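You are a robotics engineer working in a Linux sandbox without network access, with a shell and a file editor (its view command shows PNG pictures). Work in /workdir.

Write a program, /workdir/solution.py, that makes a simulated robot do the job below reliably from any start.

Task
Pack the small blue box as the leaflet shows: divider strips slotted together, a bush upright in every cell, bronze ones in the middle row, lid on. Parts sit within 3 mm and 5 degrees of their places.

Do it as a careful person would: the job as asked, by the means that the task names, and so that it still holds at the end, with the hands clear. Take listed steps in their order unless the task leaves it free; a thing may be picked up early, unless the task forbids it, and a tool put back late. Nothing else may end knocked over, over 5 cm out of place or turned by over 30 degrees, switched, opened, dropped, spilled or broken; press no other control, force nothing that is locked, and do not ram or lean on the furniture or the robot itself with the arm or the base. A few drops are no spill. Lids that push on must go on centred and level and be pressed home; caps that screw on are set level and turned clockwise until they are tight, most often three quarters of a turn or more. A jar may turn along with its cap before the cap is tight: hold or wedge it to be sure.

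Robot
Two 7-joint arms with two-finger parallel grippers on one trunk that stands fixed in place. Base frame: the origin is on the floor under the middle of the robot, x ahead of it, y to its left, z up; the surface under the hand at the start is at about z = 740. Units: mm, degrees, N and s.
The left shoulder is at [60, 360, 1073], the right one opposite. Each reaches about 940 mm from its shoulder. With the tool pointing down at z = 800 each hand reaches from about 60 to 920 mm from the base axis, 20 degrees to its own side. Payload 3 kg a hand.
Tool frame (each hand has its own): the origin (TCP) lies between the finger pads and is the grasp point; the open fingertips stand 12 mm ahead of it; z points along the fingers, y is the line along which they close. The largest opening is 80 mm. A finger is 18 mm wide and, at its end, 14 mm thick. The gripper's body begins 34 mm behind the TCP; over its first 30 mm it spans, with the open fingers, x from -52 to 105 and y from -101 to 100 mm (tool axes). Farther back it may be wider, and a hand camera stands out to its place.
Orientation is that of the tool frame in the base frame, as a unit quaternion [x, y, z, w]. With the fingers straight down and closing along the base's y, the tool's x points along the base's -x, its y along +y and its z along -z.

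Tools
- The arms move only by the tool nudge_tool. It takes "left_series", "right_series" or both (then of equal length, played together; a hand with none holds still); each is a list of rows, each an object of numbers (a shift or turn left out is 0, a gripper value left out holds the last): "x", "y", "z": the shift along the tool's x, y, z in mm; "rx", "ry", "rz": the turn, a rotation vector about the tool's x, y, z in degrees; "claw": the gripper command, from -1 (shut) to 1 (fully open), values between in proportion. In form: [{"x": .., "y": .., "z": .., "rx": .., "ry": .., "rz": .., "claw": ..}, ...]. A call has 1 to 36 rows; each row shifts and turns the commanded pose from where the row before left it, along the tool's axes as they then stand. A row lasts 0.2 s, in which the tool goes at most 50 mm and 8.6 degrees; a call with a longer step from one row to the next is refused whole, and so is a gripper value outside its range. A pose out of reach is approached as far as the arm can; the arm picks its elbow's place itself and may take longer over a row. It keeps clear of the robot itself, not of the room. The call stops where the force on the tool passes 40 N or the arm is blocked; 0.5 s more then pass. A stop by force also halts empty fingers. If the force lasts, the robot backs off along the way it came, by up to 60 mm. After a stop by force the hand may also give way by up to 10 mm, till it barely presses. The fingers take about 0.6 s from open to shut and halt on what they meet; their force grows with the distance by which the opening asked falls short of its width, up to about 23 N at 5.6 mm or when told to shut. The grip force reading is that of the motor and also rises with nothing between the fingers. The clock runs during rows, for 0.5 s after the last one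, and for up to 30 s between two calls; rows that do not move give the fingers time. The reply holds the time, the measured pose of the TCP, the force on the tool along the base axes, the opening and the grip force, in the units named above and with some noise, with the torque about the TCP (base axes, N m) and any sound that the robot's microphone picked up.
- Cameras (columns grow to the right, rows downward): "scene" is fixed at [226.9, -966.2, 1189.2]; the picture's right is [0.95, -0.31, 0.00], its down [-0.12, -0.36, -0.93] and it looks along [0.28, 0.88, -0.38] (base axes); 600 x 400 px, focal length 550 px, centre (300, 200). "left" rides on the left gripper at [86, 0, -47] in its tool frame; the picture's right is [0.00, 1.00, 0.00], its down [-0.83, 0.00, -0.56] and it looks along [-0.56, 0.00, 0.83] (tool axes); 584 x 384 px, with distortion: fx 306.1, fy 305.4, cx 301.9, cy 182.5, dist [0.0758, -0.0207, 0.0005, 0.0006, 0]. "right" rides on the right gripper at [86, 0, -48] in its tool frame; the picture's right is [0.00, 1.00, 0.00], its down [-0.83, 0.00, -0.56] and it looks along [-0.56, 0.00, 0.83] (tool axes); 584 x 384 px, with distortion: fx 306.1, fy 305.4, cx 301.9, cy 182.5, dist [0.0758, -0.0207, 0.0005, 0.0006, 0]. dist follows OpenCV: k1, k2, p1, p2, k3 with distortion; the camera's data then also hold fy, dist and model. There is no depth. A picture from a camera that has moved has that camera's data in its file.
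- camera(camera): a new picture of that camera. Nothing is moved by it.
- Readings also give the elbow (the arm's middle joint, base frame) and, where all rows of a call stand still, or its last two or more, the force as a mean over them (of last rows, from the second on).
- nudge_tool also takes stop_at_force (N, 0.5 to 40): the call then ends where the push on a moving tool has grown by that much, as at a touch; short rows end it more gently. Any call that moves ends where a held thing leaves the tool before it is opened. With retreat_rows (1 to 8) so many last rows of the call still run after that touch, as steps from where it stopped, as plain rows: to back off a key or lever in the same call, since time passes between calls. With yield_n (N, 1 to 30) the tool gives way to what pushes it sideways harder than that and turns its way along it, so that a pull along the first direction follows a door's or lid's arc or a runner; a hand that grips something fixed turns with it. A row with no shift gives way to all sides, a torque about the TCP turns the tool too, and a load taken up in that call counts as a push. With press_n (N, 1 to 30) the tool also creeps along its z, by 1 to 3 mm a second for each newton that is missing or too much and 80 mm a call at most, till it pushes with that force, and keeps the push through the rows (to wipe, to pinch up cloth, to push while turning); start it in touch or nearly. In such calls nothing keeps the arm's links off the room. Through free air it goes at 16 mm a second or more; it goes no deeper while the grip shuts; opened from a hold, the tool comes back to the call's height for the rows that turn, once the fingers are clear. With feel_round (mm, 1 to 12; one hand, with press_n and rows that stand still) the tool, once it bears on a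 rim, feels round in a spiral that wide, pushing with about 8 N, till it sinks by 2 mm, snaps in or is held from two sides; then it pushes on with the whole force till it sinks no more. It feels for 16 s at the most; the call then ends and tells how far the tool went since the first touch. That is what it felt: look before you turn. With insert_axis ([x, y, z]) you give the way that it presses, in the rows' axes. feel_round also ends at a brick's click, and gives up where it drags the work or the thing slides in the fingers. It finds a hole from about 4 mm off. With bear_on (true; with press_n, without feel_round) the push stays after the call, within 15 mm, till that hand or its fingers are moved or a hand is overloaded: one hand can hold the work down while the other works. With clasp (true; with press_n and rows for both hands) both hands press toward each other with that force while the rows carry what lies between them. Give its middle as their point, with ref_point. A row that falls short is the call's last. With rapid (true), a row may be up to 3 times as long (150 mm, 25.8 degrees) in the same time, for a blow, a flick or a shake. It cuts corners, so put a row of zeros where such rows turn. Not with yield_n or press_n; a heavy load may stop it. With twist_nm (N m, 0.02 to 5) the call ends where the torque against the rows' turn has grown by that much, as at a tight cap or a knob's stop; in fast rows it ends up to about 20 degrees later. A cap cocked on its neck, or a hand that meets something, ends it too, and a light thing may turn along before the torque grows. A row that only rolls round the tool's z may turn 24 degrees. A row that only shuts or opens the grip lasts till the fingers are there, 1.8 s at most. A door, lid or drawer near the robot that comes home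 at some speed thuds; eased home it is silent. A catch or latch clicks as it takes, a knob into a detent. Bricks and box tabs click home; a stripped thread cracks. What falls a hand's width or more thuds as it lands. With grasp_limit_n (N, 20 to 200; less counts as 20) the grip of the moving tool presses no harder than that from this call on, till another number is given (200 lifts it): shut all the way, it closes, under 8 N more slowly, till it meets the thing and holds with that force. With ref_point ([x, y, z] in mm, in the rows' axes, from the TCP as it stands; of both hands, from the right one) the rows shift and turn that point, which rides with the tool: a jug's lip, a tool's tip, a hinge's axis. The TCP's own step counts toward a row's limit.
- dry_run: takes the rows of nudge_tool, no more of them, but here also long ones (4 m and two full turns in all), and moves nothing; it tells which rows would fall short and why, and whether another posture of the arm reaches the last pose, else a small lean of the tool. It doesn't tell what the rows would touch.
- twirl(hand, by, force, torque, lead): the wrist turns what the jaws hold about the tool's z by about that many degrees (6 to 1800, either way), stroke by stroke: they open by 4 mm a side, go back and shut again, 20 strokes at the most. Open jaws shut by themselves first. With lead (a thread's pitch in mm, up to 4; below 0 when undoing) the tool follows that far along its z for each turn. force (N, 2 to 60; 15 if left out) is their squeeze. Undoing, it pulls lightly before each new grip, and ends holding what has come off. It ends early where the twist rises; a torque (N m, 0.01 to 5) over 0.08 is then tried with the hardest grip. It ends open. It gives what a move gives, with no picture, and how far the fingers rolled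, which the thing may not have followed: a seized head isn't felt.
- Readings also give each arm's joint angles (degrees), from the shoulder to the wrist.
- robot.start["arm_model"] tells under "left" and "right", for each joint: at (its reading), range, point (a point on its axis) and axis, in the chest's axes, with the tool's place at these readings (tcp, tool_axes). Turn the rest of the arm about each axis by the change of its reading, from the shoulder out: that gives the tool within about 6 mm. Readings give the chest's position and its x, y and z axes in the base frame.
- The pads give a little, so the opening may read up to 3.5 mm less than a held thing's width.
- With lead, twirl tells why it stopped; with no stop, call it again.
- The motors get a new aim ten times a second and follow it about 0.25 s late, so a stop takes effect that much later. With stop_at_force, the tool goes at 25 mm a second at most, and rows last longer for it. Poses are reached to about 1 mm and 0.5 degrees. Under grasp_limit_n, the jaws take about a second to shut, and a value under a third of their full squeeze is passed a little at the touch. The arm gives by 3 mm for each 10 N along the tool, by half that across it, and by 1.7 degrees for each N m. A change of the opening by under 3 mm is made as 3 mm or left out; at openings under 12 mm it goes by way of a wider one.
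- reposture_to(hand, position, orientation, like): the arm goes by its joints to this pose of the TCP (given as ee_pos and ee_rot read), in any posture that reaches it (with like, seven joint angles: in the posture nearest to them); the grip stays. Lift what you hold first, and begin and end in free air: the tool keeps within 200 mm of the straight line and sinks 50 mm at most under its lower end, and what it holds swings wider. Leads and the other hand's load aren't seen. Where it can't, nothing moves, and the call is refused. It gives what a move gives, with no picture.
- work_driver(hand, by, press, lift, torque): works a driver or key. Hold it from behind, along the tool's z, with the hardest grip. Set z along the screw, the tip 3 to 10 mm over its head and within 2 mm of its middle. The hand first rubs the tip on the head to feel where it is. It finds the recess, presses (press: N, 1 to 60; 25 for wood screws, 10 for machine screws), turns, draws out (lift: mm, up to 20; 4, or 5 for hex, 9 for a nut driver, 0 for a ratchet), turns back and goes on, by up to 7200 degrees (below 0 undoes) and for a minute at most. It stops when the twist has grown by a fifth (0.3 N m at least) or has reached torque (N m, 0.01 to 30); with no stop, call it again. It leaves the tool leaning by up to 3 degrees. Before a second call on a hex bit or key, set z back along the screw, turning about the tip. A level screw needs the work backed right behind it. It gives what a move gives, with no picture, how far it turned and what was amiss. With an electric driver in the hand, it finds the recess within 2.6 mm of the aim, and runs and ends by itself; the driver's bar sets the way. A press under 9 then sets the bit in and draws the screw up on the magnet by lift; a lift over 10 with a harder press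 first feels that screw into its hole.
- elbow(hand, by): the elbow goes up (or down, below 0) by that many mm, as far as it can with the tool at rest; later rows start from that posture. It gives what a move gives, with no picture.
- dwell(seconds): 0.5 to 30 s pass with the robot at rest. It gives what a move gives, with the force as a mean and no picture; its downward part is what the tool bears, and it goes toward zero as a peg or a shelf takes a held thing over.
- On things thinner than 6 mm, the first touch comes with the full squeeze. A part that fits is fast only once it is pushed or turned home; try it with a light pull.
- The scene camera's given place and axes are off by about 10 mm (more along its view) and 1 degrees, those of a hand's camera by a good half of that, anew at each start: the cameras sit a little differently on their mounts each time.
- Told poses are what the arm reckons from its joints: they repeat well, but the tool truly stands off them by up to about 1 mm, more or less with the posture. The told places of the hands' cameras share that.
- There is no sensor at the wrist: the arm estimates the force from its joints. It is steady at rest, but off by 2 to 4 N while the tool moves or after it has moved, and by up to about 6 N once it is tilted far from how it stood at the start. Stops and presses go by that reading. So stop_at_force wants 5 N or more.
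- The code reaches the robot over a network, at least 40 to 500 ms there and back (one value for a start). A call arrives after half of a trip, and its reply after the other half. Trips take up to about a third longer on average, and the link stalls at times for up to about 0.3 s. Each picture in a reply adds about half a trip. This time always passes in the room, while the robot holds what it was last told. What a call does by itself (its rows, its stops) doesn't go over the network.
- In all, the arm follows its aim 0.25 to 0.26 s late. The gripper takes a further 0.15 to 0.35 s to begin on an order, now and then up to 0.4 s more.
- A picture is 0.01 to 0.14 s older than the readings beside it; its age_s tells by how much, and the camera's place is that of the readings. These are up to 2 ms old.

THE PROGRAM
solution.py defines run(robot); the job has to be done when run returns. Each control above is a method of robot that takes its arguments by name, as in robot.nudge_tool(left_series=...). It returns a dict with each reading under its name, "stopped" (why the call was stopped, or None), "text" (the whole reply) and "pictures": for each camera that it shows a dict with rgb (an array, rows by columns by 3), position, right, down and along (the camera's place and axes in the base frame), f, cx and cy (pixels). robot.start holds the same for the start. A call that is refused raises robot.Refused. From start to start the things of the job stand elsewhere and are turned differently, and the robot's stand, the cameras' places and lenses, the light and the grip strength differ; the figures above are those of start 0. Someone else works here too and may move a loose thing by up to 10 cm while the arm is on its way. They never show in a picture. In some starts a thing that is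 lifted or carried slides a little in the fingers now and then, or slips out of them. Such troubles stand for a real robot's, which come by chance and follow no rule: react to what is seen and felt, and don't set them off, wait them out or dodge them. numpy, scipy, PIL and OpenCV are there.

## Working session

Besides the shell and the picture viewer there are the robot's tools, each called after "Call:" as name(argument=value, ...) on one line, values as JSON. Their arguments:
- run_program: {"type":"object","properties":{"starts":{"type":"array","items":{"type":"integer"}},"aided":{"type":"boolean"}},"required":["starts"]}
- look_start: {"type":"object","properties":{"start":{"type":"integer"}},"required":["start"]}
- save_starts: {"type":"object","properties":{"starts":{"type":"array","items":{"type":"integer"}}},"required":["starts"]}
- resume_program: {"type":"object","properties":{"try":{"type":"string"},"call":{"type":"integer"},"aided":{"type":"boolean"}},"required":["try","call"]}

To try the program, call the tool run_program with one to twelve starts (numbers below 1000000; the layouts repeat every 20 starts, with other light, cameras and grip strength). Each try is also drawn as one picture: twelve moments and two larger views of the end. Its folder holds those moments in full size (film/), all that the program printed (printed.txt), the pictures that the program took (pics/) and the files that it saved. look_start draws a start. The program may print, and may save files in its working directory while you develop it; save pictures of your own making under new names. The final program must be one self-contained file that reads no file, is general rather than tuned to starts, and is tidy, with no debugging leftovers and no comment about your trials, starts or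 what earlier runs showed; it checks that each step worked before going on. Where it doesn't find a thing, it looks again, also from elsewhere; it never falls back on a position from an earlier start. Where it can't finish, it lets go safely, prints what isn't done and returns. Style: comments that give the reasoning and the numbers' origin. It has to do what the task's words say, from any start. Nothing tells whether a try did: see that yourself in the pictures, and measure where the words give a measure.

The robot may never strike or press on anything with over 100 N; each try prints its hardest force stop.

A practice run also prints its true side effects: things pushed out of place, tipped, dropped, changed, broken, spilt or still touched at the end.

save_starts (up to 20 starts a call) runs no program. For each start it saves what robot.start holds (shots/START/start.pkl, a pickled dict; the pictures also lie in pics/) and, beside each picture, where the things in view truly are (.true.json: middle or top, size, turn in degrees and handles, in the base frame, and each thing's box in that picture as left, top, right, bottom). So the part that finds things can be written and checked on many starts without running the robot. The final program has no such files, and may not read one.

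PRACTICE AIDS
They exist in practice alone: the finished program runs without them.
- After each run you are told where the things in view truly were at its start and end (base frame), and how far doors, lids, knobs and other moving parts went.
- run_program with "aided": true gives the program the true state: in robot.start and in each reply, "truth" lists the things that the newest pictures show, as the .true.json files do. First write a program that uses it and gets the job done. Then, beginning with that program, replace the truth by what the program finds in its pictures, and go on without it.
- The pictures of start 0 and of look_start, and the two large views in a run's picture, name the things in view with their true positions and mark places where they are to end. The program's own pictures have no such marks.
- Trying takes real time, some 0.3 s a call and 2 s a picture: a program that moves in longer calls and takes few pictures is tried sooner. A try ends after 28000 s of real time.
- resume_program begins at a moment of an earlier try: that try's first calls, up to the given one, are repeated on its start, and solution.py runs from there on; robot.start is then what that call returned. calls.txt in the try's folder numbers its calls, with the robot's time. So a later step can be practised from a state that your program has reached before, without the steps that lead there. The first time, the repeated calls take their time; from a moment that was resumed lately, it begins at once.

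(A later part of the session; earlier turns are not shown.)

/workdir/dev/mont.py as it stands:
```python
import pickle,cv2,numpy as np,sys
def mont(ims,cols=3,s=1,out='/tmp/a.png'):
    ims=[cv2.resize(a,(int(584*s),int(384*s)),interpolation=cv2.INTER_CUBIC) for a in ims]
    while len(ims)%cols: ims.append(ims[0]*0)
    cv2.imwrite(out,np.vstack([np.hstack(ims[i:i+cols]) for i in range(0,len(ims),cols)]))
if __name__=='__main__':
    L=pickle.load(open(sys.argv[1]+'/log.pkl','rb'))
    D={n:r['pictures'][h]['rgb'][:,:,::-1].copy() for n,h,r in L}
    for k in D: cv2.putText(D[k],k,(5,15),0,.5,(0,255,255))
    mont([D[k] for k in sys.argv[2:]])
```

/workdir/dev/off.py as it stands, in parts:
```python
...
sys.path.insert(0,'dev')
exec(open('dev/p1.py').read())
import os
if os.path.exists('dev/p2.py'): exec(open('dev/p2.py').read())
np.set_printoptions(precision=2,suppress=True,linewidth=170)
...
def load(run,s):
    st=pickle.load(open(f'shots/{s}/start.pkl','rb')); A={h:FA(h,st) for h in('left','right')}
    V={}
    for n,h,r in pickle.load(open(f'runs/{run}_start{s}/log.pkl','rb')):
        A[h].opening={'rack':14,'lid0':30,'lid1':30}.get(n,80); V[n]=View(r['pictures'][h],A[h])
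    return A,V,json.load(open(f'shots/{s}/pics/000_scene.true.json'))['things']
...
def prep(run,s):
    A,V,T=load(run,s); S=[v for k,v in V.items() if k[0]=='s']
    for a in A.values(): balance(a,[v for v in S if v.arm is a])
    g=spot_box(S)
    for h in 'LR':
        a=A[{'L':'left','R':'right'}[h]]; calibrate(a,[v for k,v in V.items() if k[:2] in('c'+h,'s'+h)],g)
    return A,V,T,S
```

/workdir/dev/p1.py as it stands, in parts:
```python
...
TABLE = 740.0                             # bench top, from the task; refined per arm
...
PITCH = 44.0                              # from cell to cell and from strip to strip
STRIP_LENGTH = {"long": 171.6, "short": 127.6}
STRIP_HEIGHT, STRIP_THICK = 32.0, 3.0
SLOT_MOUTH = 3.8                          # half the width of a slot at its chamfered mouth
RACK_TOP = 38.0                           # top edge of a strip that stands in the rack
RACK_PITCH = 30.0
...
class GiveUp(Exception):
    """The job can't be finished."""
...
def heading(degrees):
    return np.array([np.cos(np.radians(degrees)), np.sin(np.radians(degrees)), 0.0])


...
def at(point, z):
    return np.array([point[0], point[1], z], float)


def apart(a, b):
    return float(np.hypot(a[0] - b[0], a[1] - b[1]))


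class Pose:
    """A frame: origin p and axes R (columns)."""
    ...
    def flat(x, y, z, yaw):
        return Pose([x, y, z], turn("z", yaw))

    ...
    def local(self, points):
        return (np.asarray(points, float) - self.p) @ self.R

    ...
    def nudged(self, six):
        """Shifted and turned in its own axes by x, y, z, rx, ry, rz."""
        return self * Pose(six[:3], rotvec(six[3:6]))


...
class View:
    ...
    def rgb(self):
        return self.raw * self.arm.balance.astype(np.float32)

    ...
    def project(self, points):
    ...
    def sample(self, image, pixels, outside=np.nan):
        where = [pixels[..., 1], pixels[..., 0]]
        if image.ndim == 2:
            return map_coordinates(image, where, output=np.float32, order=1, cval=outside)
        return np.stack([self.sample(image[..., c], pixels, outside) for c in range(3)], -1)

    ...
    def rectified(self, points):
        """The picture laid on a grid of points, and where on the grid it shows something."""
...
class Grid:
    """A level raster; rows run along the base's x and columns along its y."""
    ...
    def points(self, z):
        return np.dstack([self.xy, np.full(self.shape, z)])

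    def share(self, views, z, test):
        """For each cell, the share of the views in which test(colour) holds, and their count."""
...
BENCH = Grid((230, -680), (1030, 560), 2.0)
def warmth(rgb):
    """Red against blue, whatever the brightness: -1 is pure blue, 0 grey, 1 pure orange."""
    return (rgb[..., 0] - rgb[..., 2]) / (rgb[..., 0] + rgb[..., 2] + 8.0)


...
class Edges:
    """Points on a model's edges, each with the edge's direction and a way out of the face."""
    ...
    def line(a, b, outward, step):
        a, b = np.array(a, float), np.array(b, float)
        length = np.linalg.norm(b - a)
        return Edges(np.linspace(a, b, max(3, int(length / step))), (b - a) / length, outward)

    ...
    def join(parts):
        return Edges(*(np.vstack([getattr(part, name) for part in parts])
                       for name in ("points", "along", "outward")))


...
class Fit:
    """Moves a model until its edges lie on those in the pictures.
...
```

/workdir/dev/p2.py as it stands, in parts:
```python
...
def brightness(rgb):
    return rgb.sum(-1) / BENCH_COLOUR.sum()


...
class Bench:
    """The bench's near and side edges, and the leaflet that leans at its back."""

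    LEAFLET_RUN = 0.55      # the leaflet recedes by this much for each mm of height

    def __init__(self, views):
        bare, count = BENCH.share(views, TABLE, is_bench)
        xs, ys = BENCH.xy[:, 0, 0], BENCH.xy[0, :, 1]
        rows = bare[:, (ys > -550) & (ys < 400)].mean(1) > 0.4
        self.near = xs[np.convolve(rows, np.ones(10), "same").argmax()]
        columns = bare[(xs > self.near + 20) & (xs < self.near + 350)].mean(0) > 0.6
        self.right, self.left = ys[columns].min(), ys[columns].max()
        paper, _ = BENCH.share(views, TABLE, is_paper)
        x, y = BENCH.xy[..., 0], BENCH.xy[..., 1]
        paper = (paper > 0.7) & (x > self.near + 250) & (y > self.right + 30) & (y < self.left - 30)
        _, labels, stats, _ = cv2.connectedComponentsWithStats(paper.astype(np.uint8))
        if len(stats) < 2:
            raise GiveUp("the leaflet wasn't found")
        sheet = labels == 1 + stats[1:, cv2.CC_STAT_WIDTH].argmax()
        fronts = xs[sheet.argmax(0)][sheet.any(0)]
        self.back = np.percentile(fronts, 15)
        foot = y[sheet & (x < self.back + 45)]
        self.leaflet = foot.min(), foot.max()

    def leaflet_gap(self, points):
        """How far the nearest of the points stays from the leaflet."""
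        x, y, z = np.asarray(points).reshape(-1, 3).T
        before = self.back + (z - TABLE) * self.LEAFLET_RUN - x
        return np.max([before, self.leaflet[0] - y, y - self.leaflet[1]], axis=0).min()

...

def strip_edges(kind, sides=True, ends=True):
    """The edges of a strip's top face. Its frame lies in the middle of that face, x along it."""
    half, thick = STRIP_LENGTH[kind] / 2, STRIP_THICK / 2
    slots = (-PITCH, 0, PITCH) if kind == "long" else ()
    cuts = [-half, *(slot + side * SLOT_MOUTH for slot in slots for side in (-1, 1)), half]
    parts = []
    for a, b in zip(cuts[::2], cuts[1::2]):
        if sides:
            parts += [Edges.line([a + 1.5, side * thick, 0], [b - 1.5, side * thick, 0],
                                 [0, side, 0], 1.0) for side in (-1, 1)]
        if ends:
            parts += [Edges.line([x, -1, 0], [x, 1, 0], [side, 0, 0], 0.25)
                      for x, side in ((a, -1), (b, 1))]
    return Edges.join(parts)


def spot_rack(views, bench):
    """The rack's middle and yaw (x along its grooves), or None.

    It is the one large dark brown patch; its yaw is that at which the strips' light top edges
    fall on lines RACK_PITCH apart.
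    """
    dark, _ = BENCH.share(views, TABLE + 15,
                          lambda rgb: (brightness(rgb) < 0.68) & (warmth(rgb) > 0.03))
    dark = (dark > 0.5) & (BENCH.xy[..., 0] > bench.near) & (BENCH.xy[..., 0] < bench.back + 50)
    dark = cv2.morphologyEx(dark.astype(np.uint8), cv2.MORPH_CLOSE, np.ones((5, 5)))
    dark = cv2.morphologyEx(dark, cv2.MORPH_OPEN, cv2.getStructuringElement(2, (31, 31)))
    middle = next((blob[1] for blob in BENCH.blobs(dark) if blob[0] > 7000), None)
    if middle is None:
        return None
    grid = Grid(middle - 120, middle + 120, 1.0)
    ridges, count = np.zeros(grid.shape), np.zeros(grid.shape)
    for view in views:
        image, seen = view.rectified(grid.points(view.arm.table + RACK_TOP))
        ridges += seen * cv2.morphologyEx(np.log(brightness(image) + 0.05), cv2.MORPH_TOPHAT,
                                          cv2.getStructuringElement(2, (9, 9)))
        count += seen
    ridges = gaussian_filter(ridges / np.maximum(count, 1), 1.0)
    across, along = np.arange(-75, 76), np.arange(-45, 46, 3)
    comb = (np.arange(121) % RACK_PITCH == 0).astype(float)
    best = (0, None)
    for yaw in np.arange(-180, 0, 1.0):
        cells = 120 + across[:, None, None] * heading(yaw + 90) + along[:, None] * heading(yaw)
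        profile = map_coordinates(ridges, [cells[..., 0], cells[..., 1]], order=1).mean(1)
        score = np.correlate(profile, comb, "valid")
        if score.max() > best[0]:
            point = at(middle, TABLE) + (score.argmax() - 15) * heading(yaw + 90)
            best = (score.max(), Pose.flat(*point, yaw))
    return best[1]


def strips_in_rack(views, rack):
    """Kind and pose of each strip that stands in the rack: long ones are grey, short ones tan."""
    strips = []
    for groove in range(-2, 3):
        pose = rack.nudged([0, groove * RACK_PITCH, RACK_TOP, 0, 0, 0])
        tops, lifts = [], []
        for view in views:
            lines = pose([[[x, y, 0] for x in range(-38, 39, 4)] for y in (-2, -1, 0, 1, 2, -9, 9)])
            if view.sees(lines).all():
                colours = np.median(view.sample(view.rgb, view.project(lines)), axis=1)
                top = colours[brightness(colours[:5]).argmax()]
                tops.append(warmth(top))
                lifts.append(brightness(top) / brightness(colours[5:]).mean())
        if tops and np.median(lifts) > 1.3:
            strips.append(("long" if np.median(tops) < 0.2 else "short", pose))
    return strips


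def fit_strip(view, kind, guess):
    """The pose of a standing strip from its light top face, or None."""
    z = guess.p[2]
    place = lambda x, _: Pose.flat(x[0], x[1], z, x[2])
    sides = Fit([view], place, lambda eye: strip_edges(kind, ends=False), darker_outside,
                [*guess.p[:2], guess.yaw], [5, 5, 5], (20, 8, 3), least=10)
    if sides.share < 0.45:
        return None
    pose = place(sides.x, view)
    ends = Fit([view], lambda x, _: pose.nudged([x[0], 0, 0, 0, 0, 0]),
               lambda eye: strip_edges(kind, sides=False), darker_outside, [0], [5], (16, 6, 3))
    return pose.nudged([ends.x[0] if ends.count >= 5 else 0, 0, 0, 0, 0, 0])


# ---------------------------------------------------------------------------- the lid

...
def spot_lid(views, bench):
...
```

View /tmp/a.png

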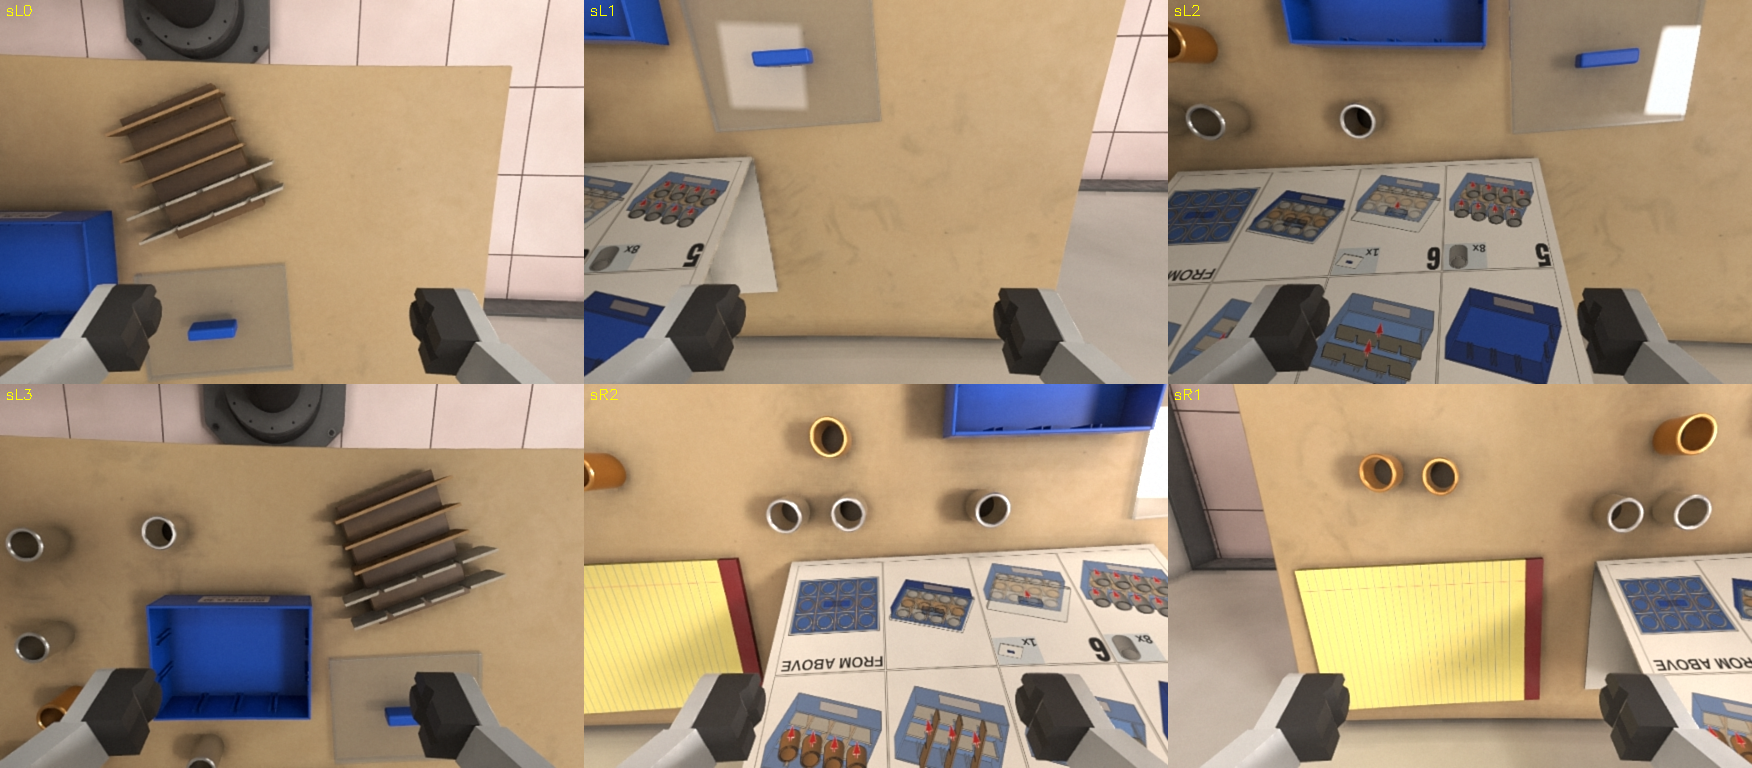

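```bash
cd /workdir && cat > dev/t7.py <<'E'
exec(open('dev/off.py').read())
out=[]
for s in (0,5,8):
    A,V,T,S=prep('004',s)
    acc=np.zeros(BENCH.shape+(3,));c=np.zeros(BENCH.shape)
    for v in S:
        im,m=v.rectified(BENCH.points(740)); acc+=im*m[...,None]; c+=m
    mos=(acc/np.maximum(c,1)[...,None]).clip(0,255).astype(np.uint8)[...,::-1]
    p,_=BENCH.share(S,740,is_paper); d,_=BENCH.share(S,755,lambda rgb:(brightness(rgb)<.68)&(warmth(rgb)>.03)); b,_=BENCH.share(S,740,is_bench)
    out.append(np.hstack([mos,(np.dstack([p,b*.4,d])*255).astype(np.uint8)]))
cv2.imwrite('/tmp/a.png',np.vstack(out))
E
python dev/t7.py
```

```text
(no output)
```

View /tmp/a.png

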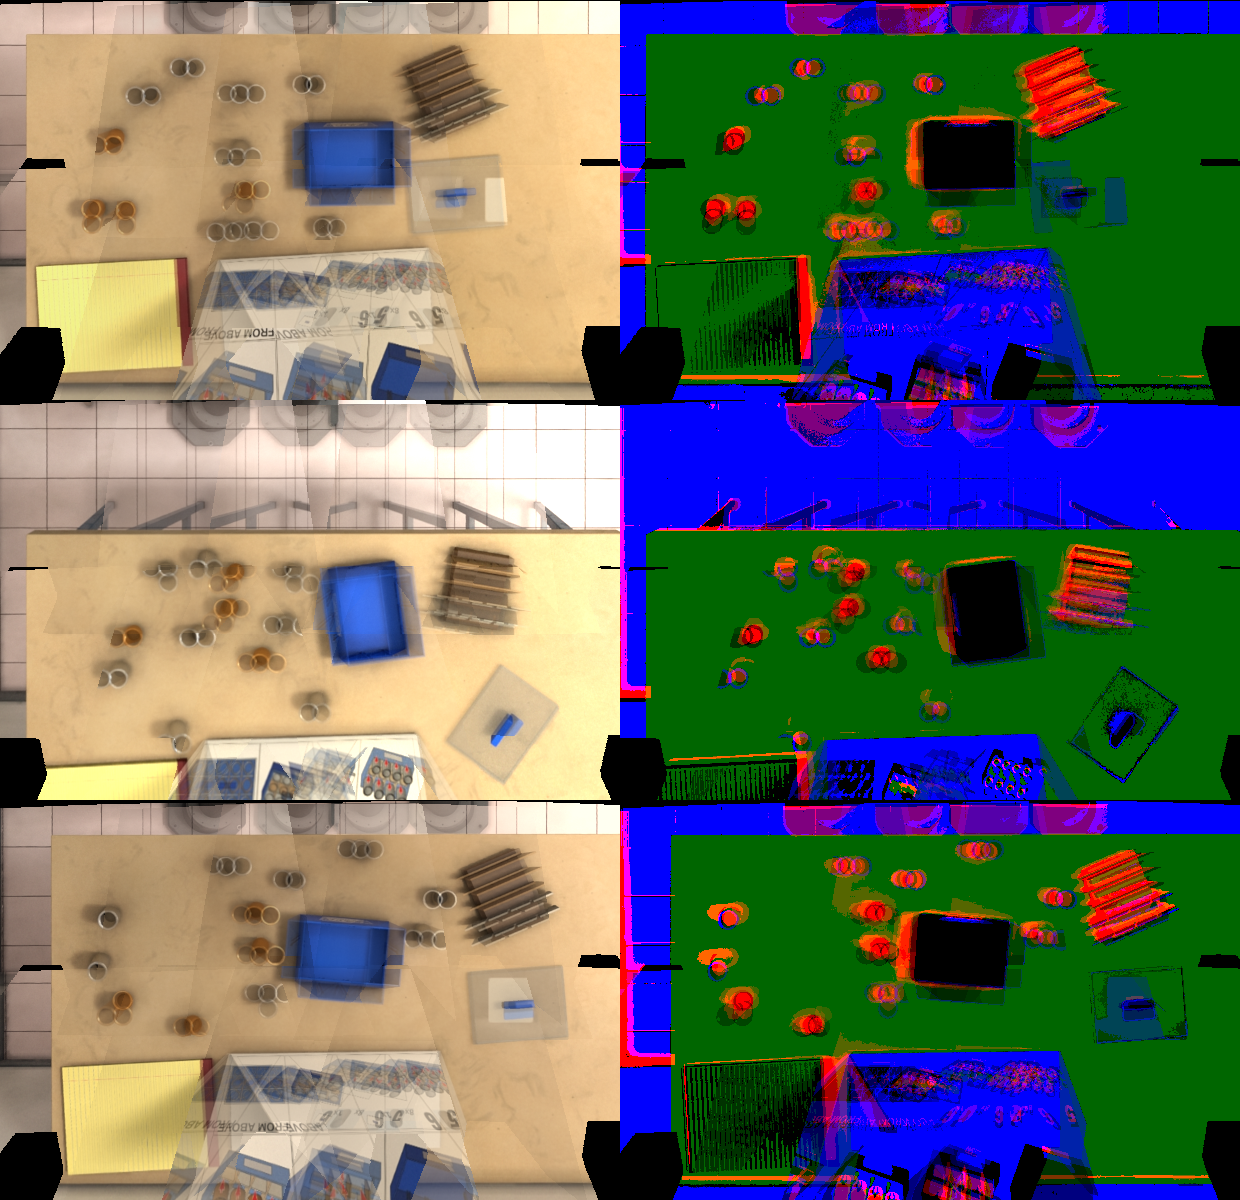

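```bash
cd /workdir && python -c "
import pickle
print([n for n,h,r in pickle.load(open('runs/003_start0/log.pkl','rb'))])" && python dev/mont.py runs/003_start0 s0 s2 s3 s4 s5 s6 b1 b4 b5
```

```text
['s0', 's1', 's2', 's3', 's3s', 's4', 's5', 's6', 'b0', 'b1', 'b2', 'b3', 'b3l', 'b3s', 'b4', 'b5', 'b6', 'k0', 'k1', 'k2']
```

View /tmp/a.png

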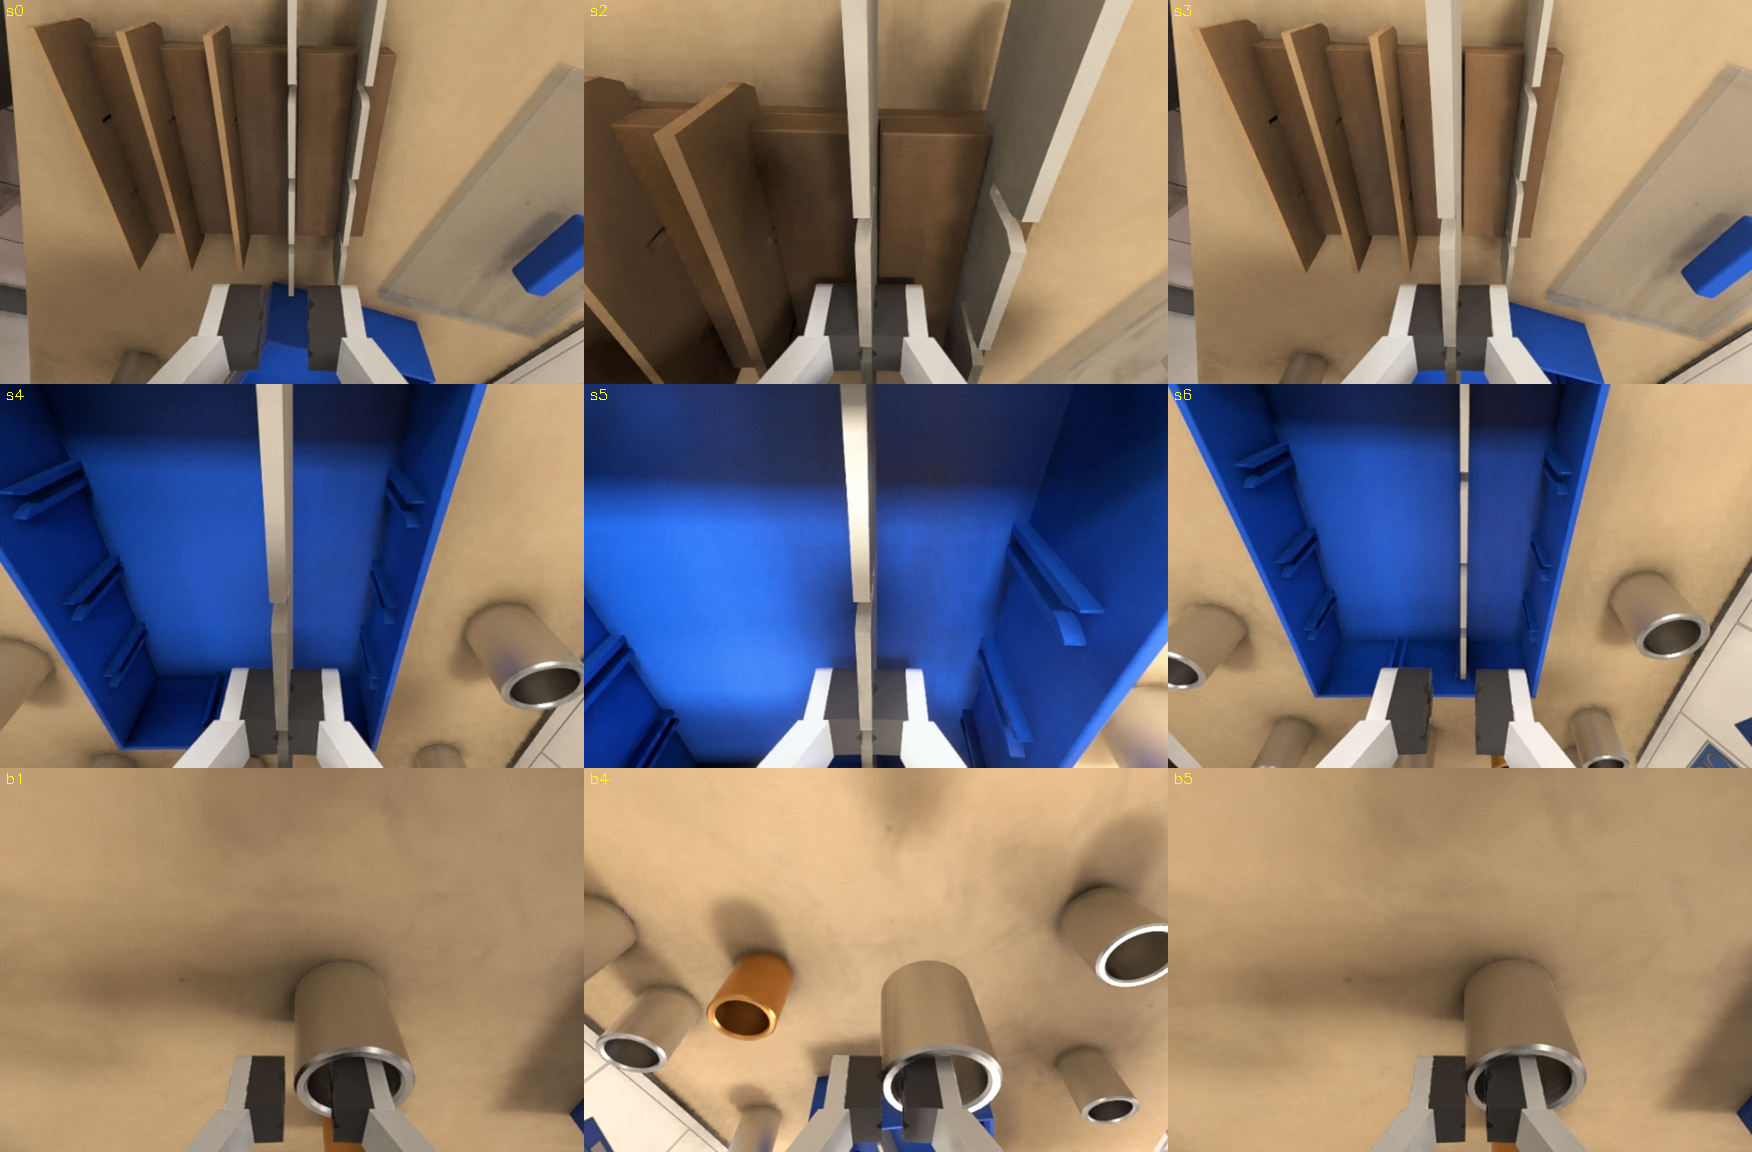

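```bash
cd /workdir && cat > dev/t8.py <<'E'
exec(open('dev/off.py').read())
st=pickle.load(open('shots/0/start.pkl','rb')); print([k for k in st.keys()]); m=st['arm_model']['right']
print(json.dumps(m,default=lambda a:np.round(a,2).tolist())[:1500])
print({tuple(pickle.load(open(f'shots/{s}/start.pkl','rb'))['chest position']) if 'chest position' in st else None for s in range(20)})
A,V,T,S=prep('004',8)
for back in (734,):
    best=[]
    for run in np.arange(.3,1.0,.04):
        G=Grid((0,-170),(150,100),1); P=np.dstack([back+G.xy[...,0]*run,G.xy[...,1],740+G.xy[...,0]])
        (a,m)=V['sL2'].rectified(P); (c,o)=V['sR2'].rectified(P)
        best.append((round(float(run),2),round(float(np.corrcoef(a[m&o].ravel(),c[m&o].ravel())[0,1]),2)))
    print(best)
for s in range(20):
    T=json.load(open(f'shots/{s}/pics/000_scene.true.json'))['things']
    d=[apart(t['centre'],(60,-360)) for t in T if 'bush' in t['name']]
    b=T[0]; print(s,round(min(d)),round(max(d)),b['centre'],b['yaw'],round(apart(b['centre'],(60,360))),round(apart(b['centre'],(60,-360))))
E
python dev/t8.py
```

```text
['stopped', 'text', 'time_s', 'left_ee_pos', 'left_ee_rot', 'left_ft_force', 'left_moment', 'left_gripper_width', 'left_finger_force', 'left_joint angles', 'left_elbow', 'right_ee_pos', 'right_ee_rot', 'right_ft_force', 'right_moment', 'right_gripper_width', 'right_finger_force', 'right_joint angles', 'right_elbow', 'chest position', 'chest axes', 'pictures', 'arm_model']
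{"at": [7.7, -24.23, 5.13, 143.95, 2.43, 60.25, 11.2], "range": [[-164.0, 164.0], [-99.0, 99.0], [-164.0, 164.0], [6.0, 174.0], [-164.0, 164.0], [-33.0, 179.0], [-209.0, 119.0]], "point": [[60.0, -360.0, 0.0], [60.0, -360.0, 0.0], [-68.5, -377.4, 288.2], [4.8, -360.0, 321.9], [371.2, -284.1, 202.7], [371.2, -284.1, 202.7], [457.5, -267.0, 95.6]], "axis": [[0.0, 0.0, 1.0], [-0.134, 0.991, 0.0], [-0.4067, -0.055, 0.9119], [-0.2142, 0.9761, -0.0367], [0.8514, 0.1682, -0.4968], [-0.1937, 0.9811, 0.0001], [-0.0006, 0.0, -1.0]], "slides": [false, false, false, false, false, false, false], "tcp": [457.4, -267.0, -4.4], "tool_axes": [[-1.0, 0.0006, 0.0006], [0.0006, 1.0, 0.0], [-0.0006, 0.0, -1.0]]}
{(0.1, 0.1, 1072.8), (0.0, -0.1, 1072.8), (0.1, -0.1, 1073.0), (0.1, 0.1, 1073.0), (-0.0, -0.1, 1073.0), (0.0, -0.0, 1073.0), (0.1, 0.1, 1073.1), (0.1, 0.0, 1073.1), (-0.0, 0.0, 1073.1), (-0.2, 0.1, 1073.0), (-0.1, -0.0, 1073.0), (0.1, -0.0, 1072.9), (-0.1, -0.0, 1073.1), (-0.1, 0.0, 1072.9), (0.0, 0.1, 1073.1), (-0.0, -0.0, 1072.9)}
[(0.3, 0.71), (0.34, 0.75), (0.38, 0.78), (0.42, 0.82), (0.46, 0.88), (0.5, 0.91), (0.54, 0.92), (0.58, 0.85), (0.62, 0.82), (0.66, 0.78), (0.7, 0.76), (0.74, 0.74), (0.78, 0.72), (0.82, 0.71), (0.86, 0.7), (0.9, 0.69), (0.94, 0.67), (0.98, 0.66)]
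0 311 652 [541.0, 18.0, 763.0] -89.0 590 612
1 425 726 [507.0, -63.0, 763.0] 24.0 615 537
2 455 769 [667.0, -37.0, 763.0] -94.0 725 688
3 478 784 [790.0, -103.0, 763.0] -86.0 864 774
4 484 788 [699.0, -56.0, 763.0] -83.0 762 708
5 495 826 [647.0, 52.0, 763.0] 7.0 663 717
6 463 793 [705.0, -2.0, 763.0] 92.0 740 738
7 395 727 [529.0, -17.0, 763.0] 7.0 602 581
8 333 680 [531.0, 2.0, 763.0] -95.0 592 594
9 532 809 [727.0, -130.0, 763.0] 16.0 828 706
10 295 616 [482.0, -50.0, 763.0] -161.0 588 524
11 482 805 [637.0, -77.0, 763.0] 29.0 724 643
12 300 673 [534.0, -17.0, 763.0] 72.0 606 585
13 364 679 [537.0, -42.0, 763.0] -60.0 624 573
14 463 827 [573.0, 46.0, 763.0] -163.0 601 654
15 456 780 [731.0, -4.0, 763.0] 45.0 763 760
16 445 681 [634.0, 21.0, 763.0] -174.0 667 689
17 365 587 [630.0, 50.0, 763.0] 48.0 649 702
18 477 763 [707.0, -13.0, 763.0] -58.0 747 734
19 341 681 [646.0, 98.0, 763.0] 76.0 642 744
```

```bash
cd /workdir && python - <<'E'
s=open('dev/p2.py').read()
a=s.index("        paper, _ = BENCH.share(views, TABLE, is_paper)")
b=s.index("    def leaflet_gap")
s=s[:a]+'''        paper, _ = BENCH.share(views, TABLE, is_paper)
        paper = (paper > 0.6) & (ys > self.right + 30) & (ys < self.left - 30)
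        # The leaflet is 420 wide; its blank lower margin is the first wide band of white.
        wide = (paper.sum(1) * BENCH.step > 200) & (xs > self.near + 300)
        if not wide.any():
            raise GiveUp("the leaflet wasn't found")
        self.back = xs[wide.argmax()] - 4
        foot = paper[np.abs(xs - self.back - 15) < 20].any(0).astype(float)
        middle = ys[np.convolve(foot, np.ones(int(420 / BENCH.step)), "same").argmax()]
        self.leaflet = middle - 225, middle + 225

'''+s[b:]
s=s.replace("LEAFLET_RUN = 0.55      # the leaflet recedes by this much for each mm of height","LEAFLET_RUN = 0.53      # it leans back by 28 degrees: so much for each mm of height")
a=s.index("def spot_rack"); b=s.index("def strips_in_rack")
s=s[:a]+'''def spot_rack(views, bench):
    """The rack's middle and yaw (x along its grooves).

    It is the largest dark brown patch. Its yaw is that at which the light top edges of the
    strips fall on lines RACK_PITCH apart; along them it ends where the bench begins.
    """
    dark, _ = BENCH.share(views, TABLE + 15,
                          lambda rgb: (brightness(rgb) < 0.7) & (warmth(rgb) > 0.03))
    dark *= (BENCH.xy[..., 0] > bench.near) & (BENCH.xy[..., 0] < bench.back)
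    middle = BENCH.xy.reshape(-1, 2)[gaussian_filter(dark, 35 / BENCH.step).argmax()]
    grid = Grid(middle - 140, middle + 140, 1.0)
    ridges, light, count = np.zeros((3, *grid.shape))
    for view in views:
        image, seen = view.rectified(grid.points(view.arm.table + RACK_TOP))
        ridges += seen * cv2.morphologyEx(np.log(brightness(image) + 0.05), cv2.MORPH_TOPHAT,
                                          cv2.getStructuringElement(cv2.MORPH_ELLIPSE, (9, 9)))
        count += seen
    ridges = gaussian_filter(ridges / np.maximum(count, 1), 1.0)

    def sweep(yaw, along, across):
        cells = 140 + across[:, None, None] * heading(yaw + 90) + along[:, None] * heading(yaw)
        return map_coordinates(ridges, [cells[..., 0], cells[..., 1]], order=1)

    comb = np.arange(4 * RACK_PITCH + 1) % RACK_PITCH == 0
    yaws = np.arange(-180, 0, 1.0)
    scores = np.array([np.correlate(sweep(yaw, np.arange(-45, 46, 3), np.arange(-90, 91)).mean(1),
                                    comb, "valid") for yaw in yaws])
    best, shift = np.unravel_index(scores.argmax(), scores.shape)
    return Pose.flat(*middle, TABLE, yaws[best]).nudged([0, shift - 30, 0, 0, 0, 0])


'''+s[b:]
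open('dev/p2.py','w').write(s)
E
cat > dev/t6.py <<'E'
exec(open('dev/off.py').read())
ims=[]
for s in (0,1,3,5,8,10):
    A,V,T,S=prep('004',s); t=time.time()
    B=Bench(S); print(s,[np.round(v).tolist() for v in vars(B).values()])
    r=spot_rack(S,B); st=strips_in_rack(S,r); l=spot_lid(S,B); print('   rack',r.local(T[5]['centre']),round(r.yaw),T[5]['yaw'],'lid',l.p,round(l.yaw,1),round(time.time()-t,1),[k for k,p in st])
    ims.append(V['rack'].rgb.clip(0,255).astype(np.uint8)[...,::-1])
from mont import mont
mont(ims)
E
python dev/t6.py
```

```text
0 [308.0, -628.0, 558.0, 736.0, [-265.0, 185.0]]
   rack [-13.67   0.63  22.  ] -67 -67.0 lid [615.31 228.97 739.89] 94.8 1.0 ['short', 'short', 'short', 'long', 'long']
1 [406.0, -628.0, 558.0, 836.0, [-267.0, 183.0]]
   rack [-12.83   0.68  22.  ] -87 -87.0 lid [697.17 251.06 739.83] 95.7 0.9 ['short', 'short', 'short', 'long', 'long']
3 [454.0, -678.0, 514.0, 890.0, [-327.0, 123.0]]
   rack [-4.93  1.17 22.  ] -88 -88.0 lid [781.8  158.5  740.08] 80.8 0.9 ['short', 'short', 'short', 'long', 'long']
5 [500.0, -628.0, 558.0, 900.0, [-291.0, 159.0]]
   rack [-12.69   1.21  22.  ] -99 -99.0 lid [872.55 322.97 740.43] 144.9 0.9 ['short', 'short', 'short', 'long', 'long']
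8 [308.0, -578.0, 558.0, 730.0, [-243.0, 207.0]]
   rack [-16.93   0.5   22.  ] -67 -67.0 lid [636.95 354.59 740.43] 94.5 0.9 ['short', 'short', 'short', 'long', 'long']
10 [308.0, -678.0, 516.0, 746.0, [-335.0, 115.0]]
   rack [-12.53   0.01  22.  ] -81 -81.0 lid [669.46 298.7  740.08] 129.7 0.9 ['short', 'short', 'short', 'long', 'long']
```

View /tmp/a.png

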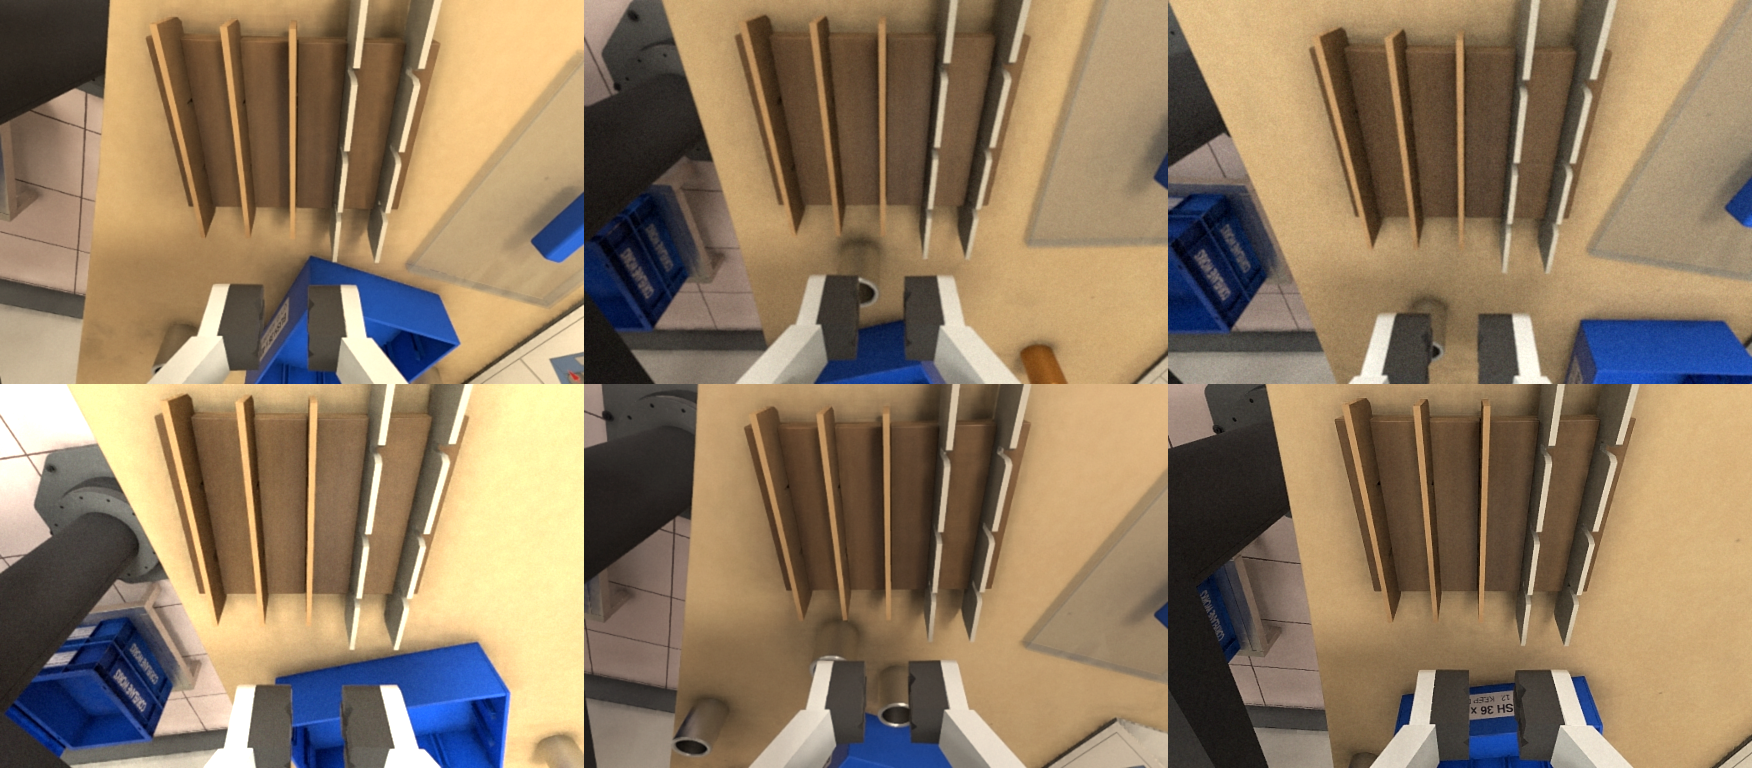

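```bash
cd /workdir && python - <<'E'
s=open('dev/p2.py').read()
a=s.index("def strip_edges"); b=s.index("def spot_rack")
s=s[:a]+'''def top_edges(kind):
    """The long edges of a strip's top face. Its frame lies in the middle of that face."""
    half, thick = STRIP_LENGTH[kind] / 2, STRIP_THICK / 2
    slots = (-PITCH, 0, PITCH) if kind == "long" else ()
    cuts = [-half, *(slot + side * SLOT_MOUTH for slot in slots for side in (-1, 1)), half]
    return Edges.join([Edges.line([a + 1.5, side * thick, 0], [b - 1.5, side * thick, 0],
                                  [0, side, 0], 1.0)
                       for a, b in zip(cuts[::2], cuts[1::2]) for side in (-1, 1)])


'''+s[b:]
s=s.replace('''    strips fall on lines RACK_PITCH apart; along them it ends where the bench begins.''','''    strips fall on lines RACK_PITCH apart.''')
s=s.replace("ridges, light, count = np.zeros((3, *grid.shape))","ridges, count = np.zeros((2, *grid.shape))")
s=s.replace("TABLE + 15,","TABLE + RACK[2],")
s=s.replace('''def strips_in_rack''','''def centre_rack(view, rack):
    """Correct the rack's place along its grooves by its two ends, seen from near; or None."""
    along = np.arange(-RACK[0] / 2 - 30, RACK[0] / 2 + 30.1, 0.5)
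    points = rack([[[x, y, RACK[2]] for x in along] for y in range(-50, 51, 4)])
    light = np.median(np.log(brightness(view.sample(view.rgb, view.project(points), 1.0))), 0)
    rise = np.gradient(gaussian_filter(light, 2.0))
    span = int(2 * RACK[0])
    ends = np.minimum(-rise[:-span], maximum_filter(rise, 7)[span:])
    if ends.max() < 0.015:
        return None
    return rack.nudged([along[ends.argmax()] + RACK[0] / 2, 0, 0, 0, 0, 0])


def strips_in_rack''')
a=s.index("def fit_strip"); b=s.index("# ---------------------------------------------------------------------------- the lid")
s=s[:a]+'''def fit_strip(view, kind, guess, reaches=(20, 8, 3)):
    """A standing strip's pose from its light top face (not its place along itself), or None."""
    def place(x, _):
        return guess.nudged([0, x[0], 0, 0, 0, x[1]])

    fit = Fit([view], place, lambda eye: top_edges(kind), darker_outside, [0, 0], [5, 5],
              reaches, least=10)
    return place(fit.x, view) if fit.share > 0.45 and fit.count > 40 else None


def strip_body(kind):
    half = STRIP_LENGTH[kind] / 2
    return np.array([[x, y, z] for x in (-half, half) for y in (-1.5, 1.5)
                     for z in (0, -STRIP_HEIGHT)])


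def held_strip(view, kind, guess):
    """Where a strip sits in the fingers (tool frame), seen against the blue box; or None.

    The camera lies almost in the strip's plane. It sees the near end's lower corner, which
    tells the place along the strip, and the strip's width, which tells its distance.
    """
    end = np.sign(guess.R[0, 0])
    half = STRIP_LENGTH[kind] / 2
    shifts = np.arange(-12, 12.1, 0.25)
    corner = (view.tool * guess)([[[end * (half + s - 1), y, 1 - STRIP_HEIGHT] for s in shifts]
                                  for y in np.arange(-2.5, 2.6, 0.5)])
    colours = view.sample(view.rgb, view.project(corner), 0.0)
    covered = (warmth(colours) > -0.2).any(0)
    if not covered[0] or covered[-1]:
        return None
    return guess.nudged([end * shifts[covered.argmin()], 0, 0, 0, 0, 0])


'''+s[b:]
open('dev/p2.py','w').write(s)
s=open('dev/p1.py').read()
s=s.replace("RACK_TOP = 38.0 ","RACK = np.array([110.0, 140.0, 15.0])     # its x runs along the grooves\nRACK_TOP = 38.0 ")
open('dev/p1.py','w').write(s)
E
cat > dev/t6.py <<'E'
exec(open('dev/off.py').read())
for s in (0,1,3,5,8,10):
    A,V,T,S=prep('004',s); t=time.time()
    B=Bench(S); r=spot_rack(S,B); v=V['rack']; r2=centre_rack(v,r); print(s,r2.local(T[5]['centre']))
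    along=np.arange(-80,80,.5); P=r2([[[x,y,15] for x in along] for y in range(-50,51,4)])
    l=np.median(np.log(brightness(v.sample(v.rgb,v.project(P),1.))),0); g=np.gradient(gaussian_filter(l,2.)); print('   ',along[g.argmin()],g.min(),along[g.argmax()],g.max())
    o=[]
    for k,p in strips_in_rack(S,r2):
        p=Pose(at(p.p,A['left'].table+38),p.R); q=fit_strip(V['rack'],k,p); tt=min(T,key=lambda t:apart(t['centre'],p.p))
        o.append(k+str(q.local(tt['centre'])[:2].round(1))+'%.1f'%q.yaw if q else k+' None')
    print('   ',*o)
E
python dev/t6.py
```

```text
0 [ 1.33  0.63 22.  ]
    -55.5 -0.03227565159432905 -70.0 0.951976531749218
    short[1.  0.9]-67.3 short[1.4 0.2]-67.3 short[1.3 0.7]-67.4 long[2.1 0.8]-67.3 long[1.6 0.3]-67.3
1 [ 2.17  0.68 22.  ]
    -55.0 -0.037195969365776904 -68.0 0.9159976030073913
    short[2.1 1.4]-86.8 short[1.6 0.5]-86.8 short[2.2 0.7]-86.8 long[1.7 0.8]-86.8 long[2.3 0.9]-86.9
3 [ 4.57  1.17 22.  ]
    -58.5 -0.03414624827076562 -73.0 0.9432399638797107
    short[4.5 3.6]-88.2 short[4.5 3.7]-88.2 short[4.6 3.8]-88.3 long[4.6 3.8]-88.2 long[4.7 3.7]-88.3
5 [ 2.81  1.21 22.  ]
    -58.0 -0.0289863455934875 -66.0 0.9789783540526702
    short[2.2 0.8]-99.2 short[2.6 0.3]-99.3 short[2.8 0.8]-99.2 long[2.2 0.2]-99.3 long[2.5 0.7]-99.3
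8 [ 2.07  0.5  22.  ]
    -55.5 -0.03317243213160598 -71.5 0.931432401203411
    short[2.7 0.8]-66.8 short[2.2 0.4]-66.9 short[2.1 1. ]-66.8 long[2.5 0.2]-66.8 long[2.4 0.7]-66.9
10 [ 1.47  0.01 22.  ]
    -55.5 -0.03554941811094048 -68.0 0.9214579766414004
    short[ 1.1 -0. ]-81.0 short[0.9 0.4]-81.0 short[ 1.5 -0.3]-80.9 long[1.2 0.2]-81.0 long[1.  0.7]-81.0
```

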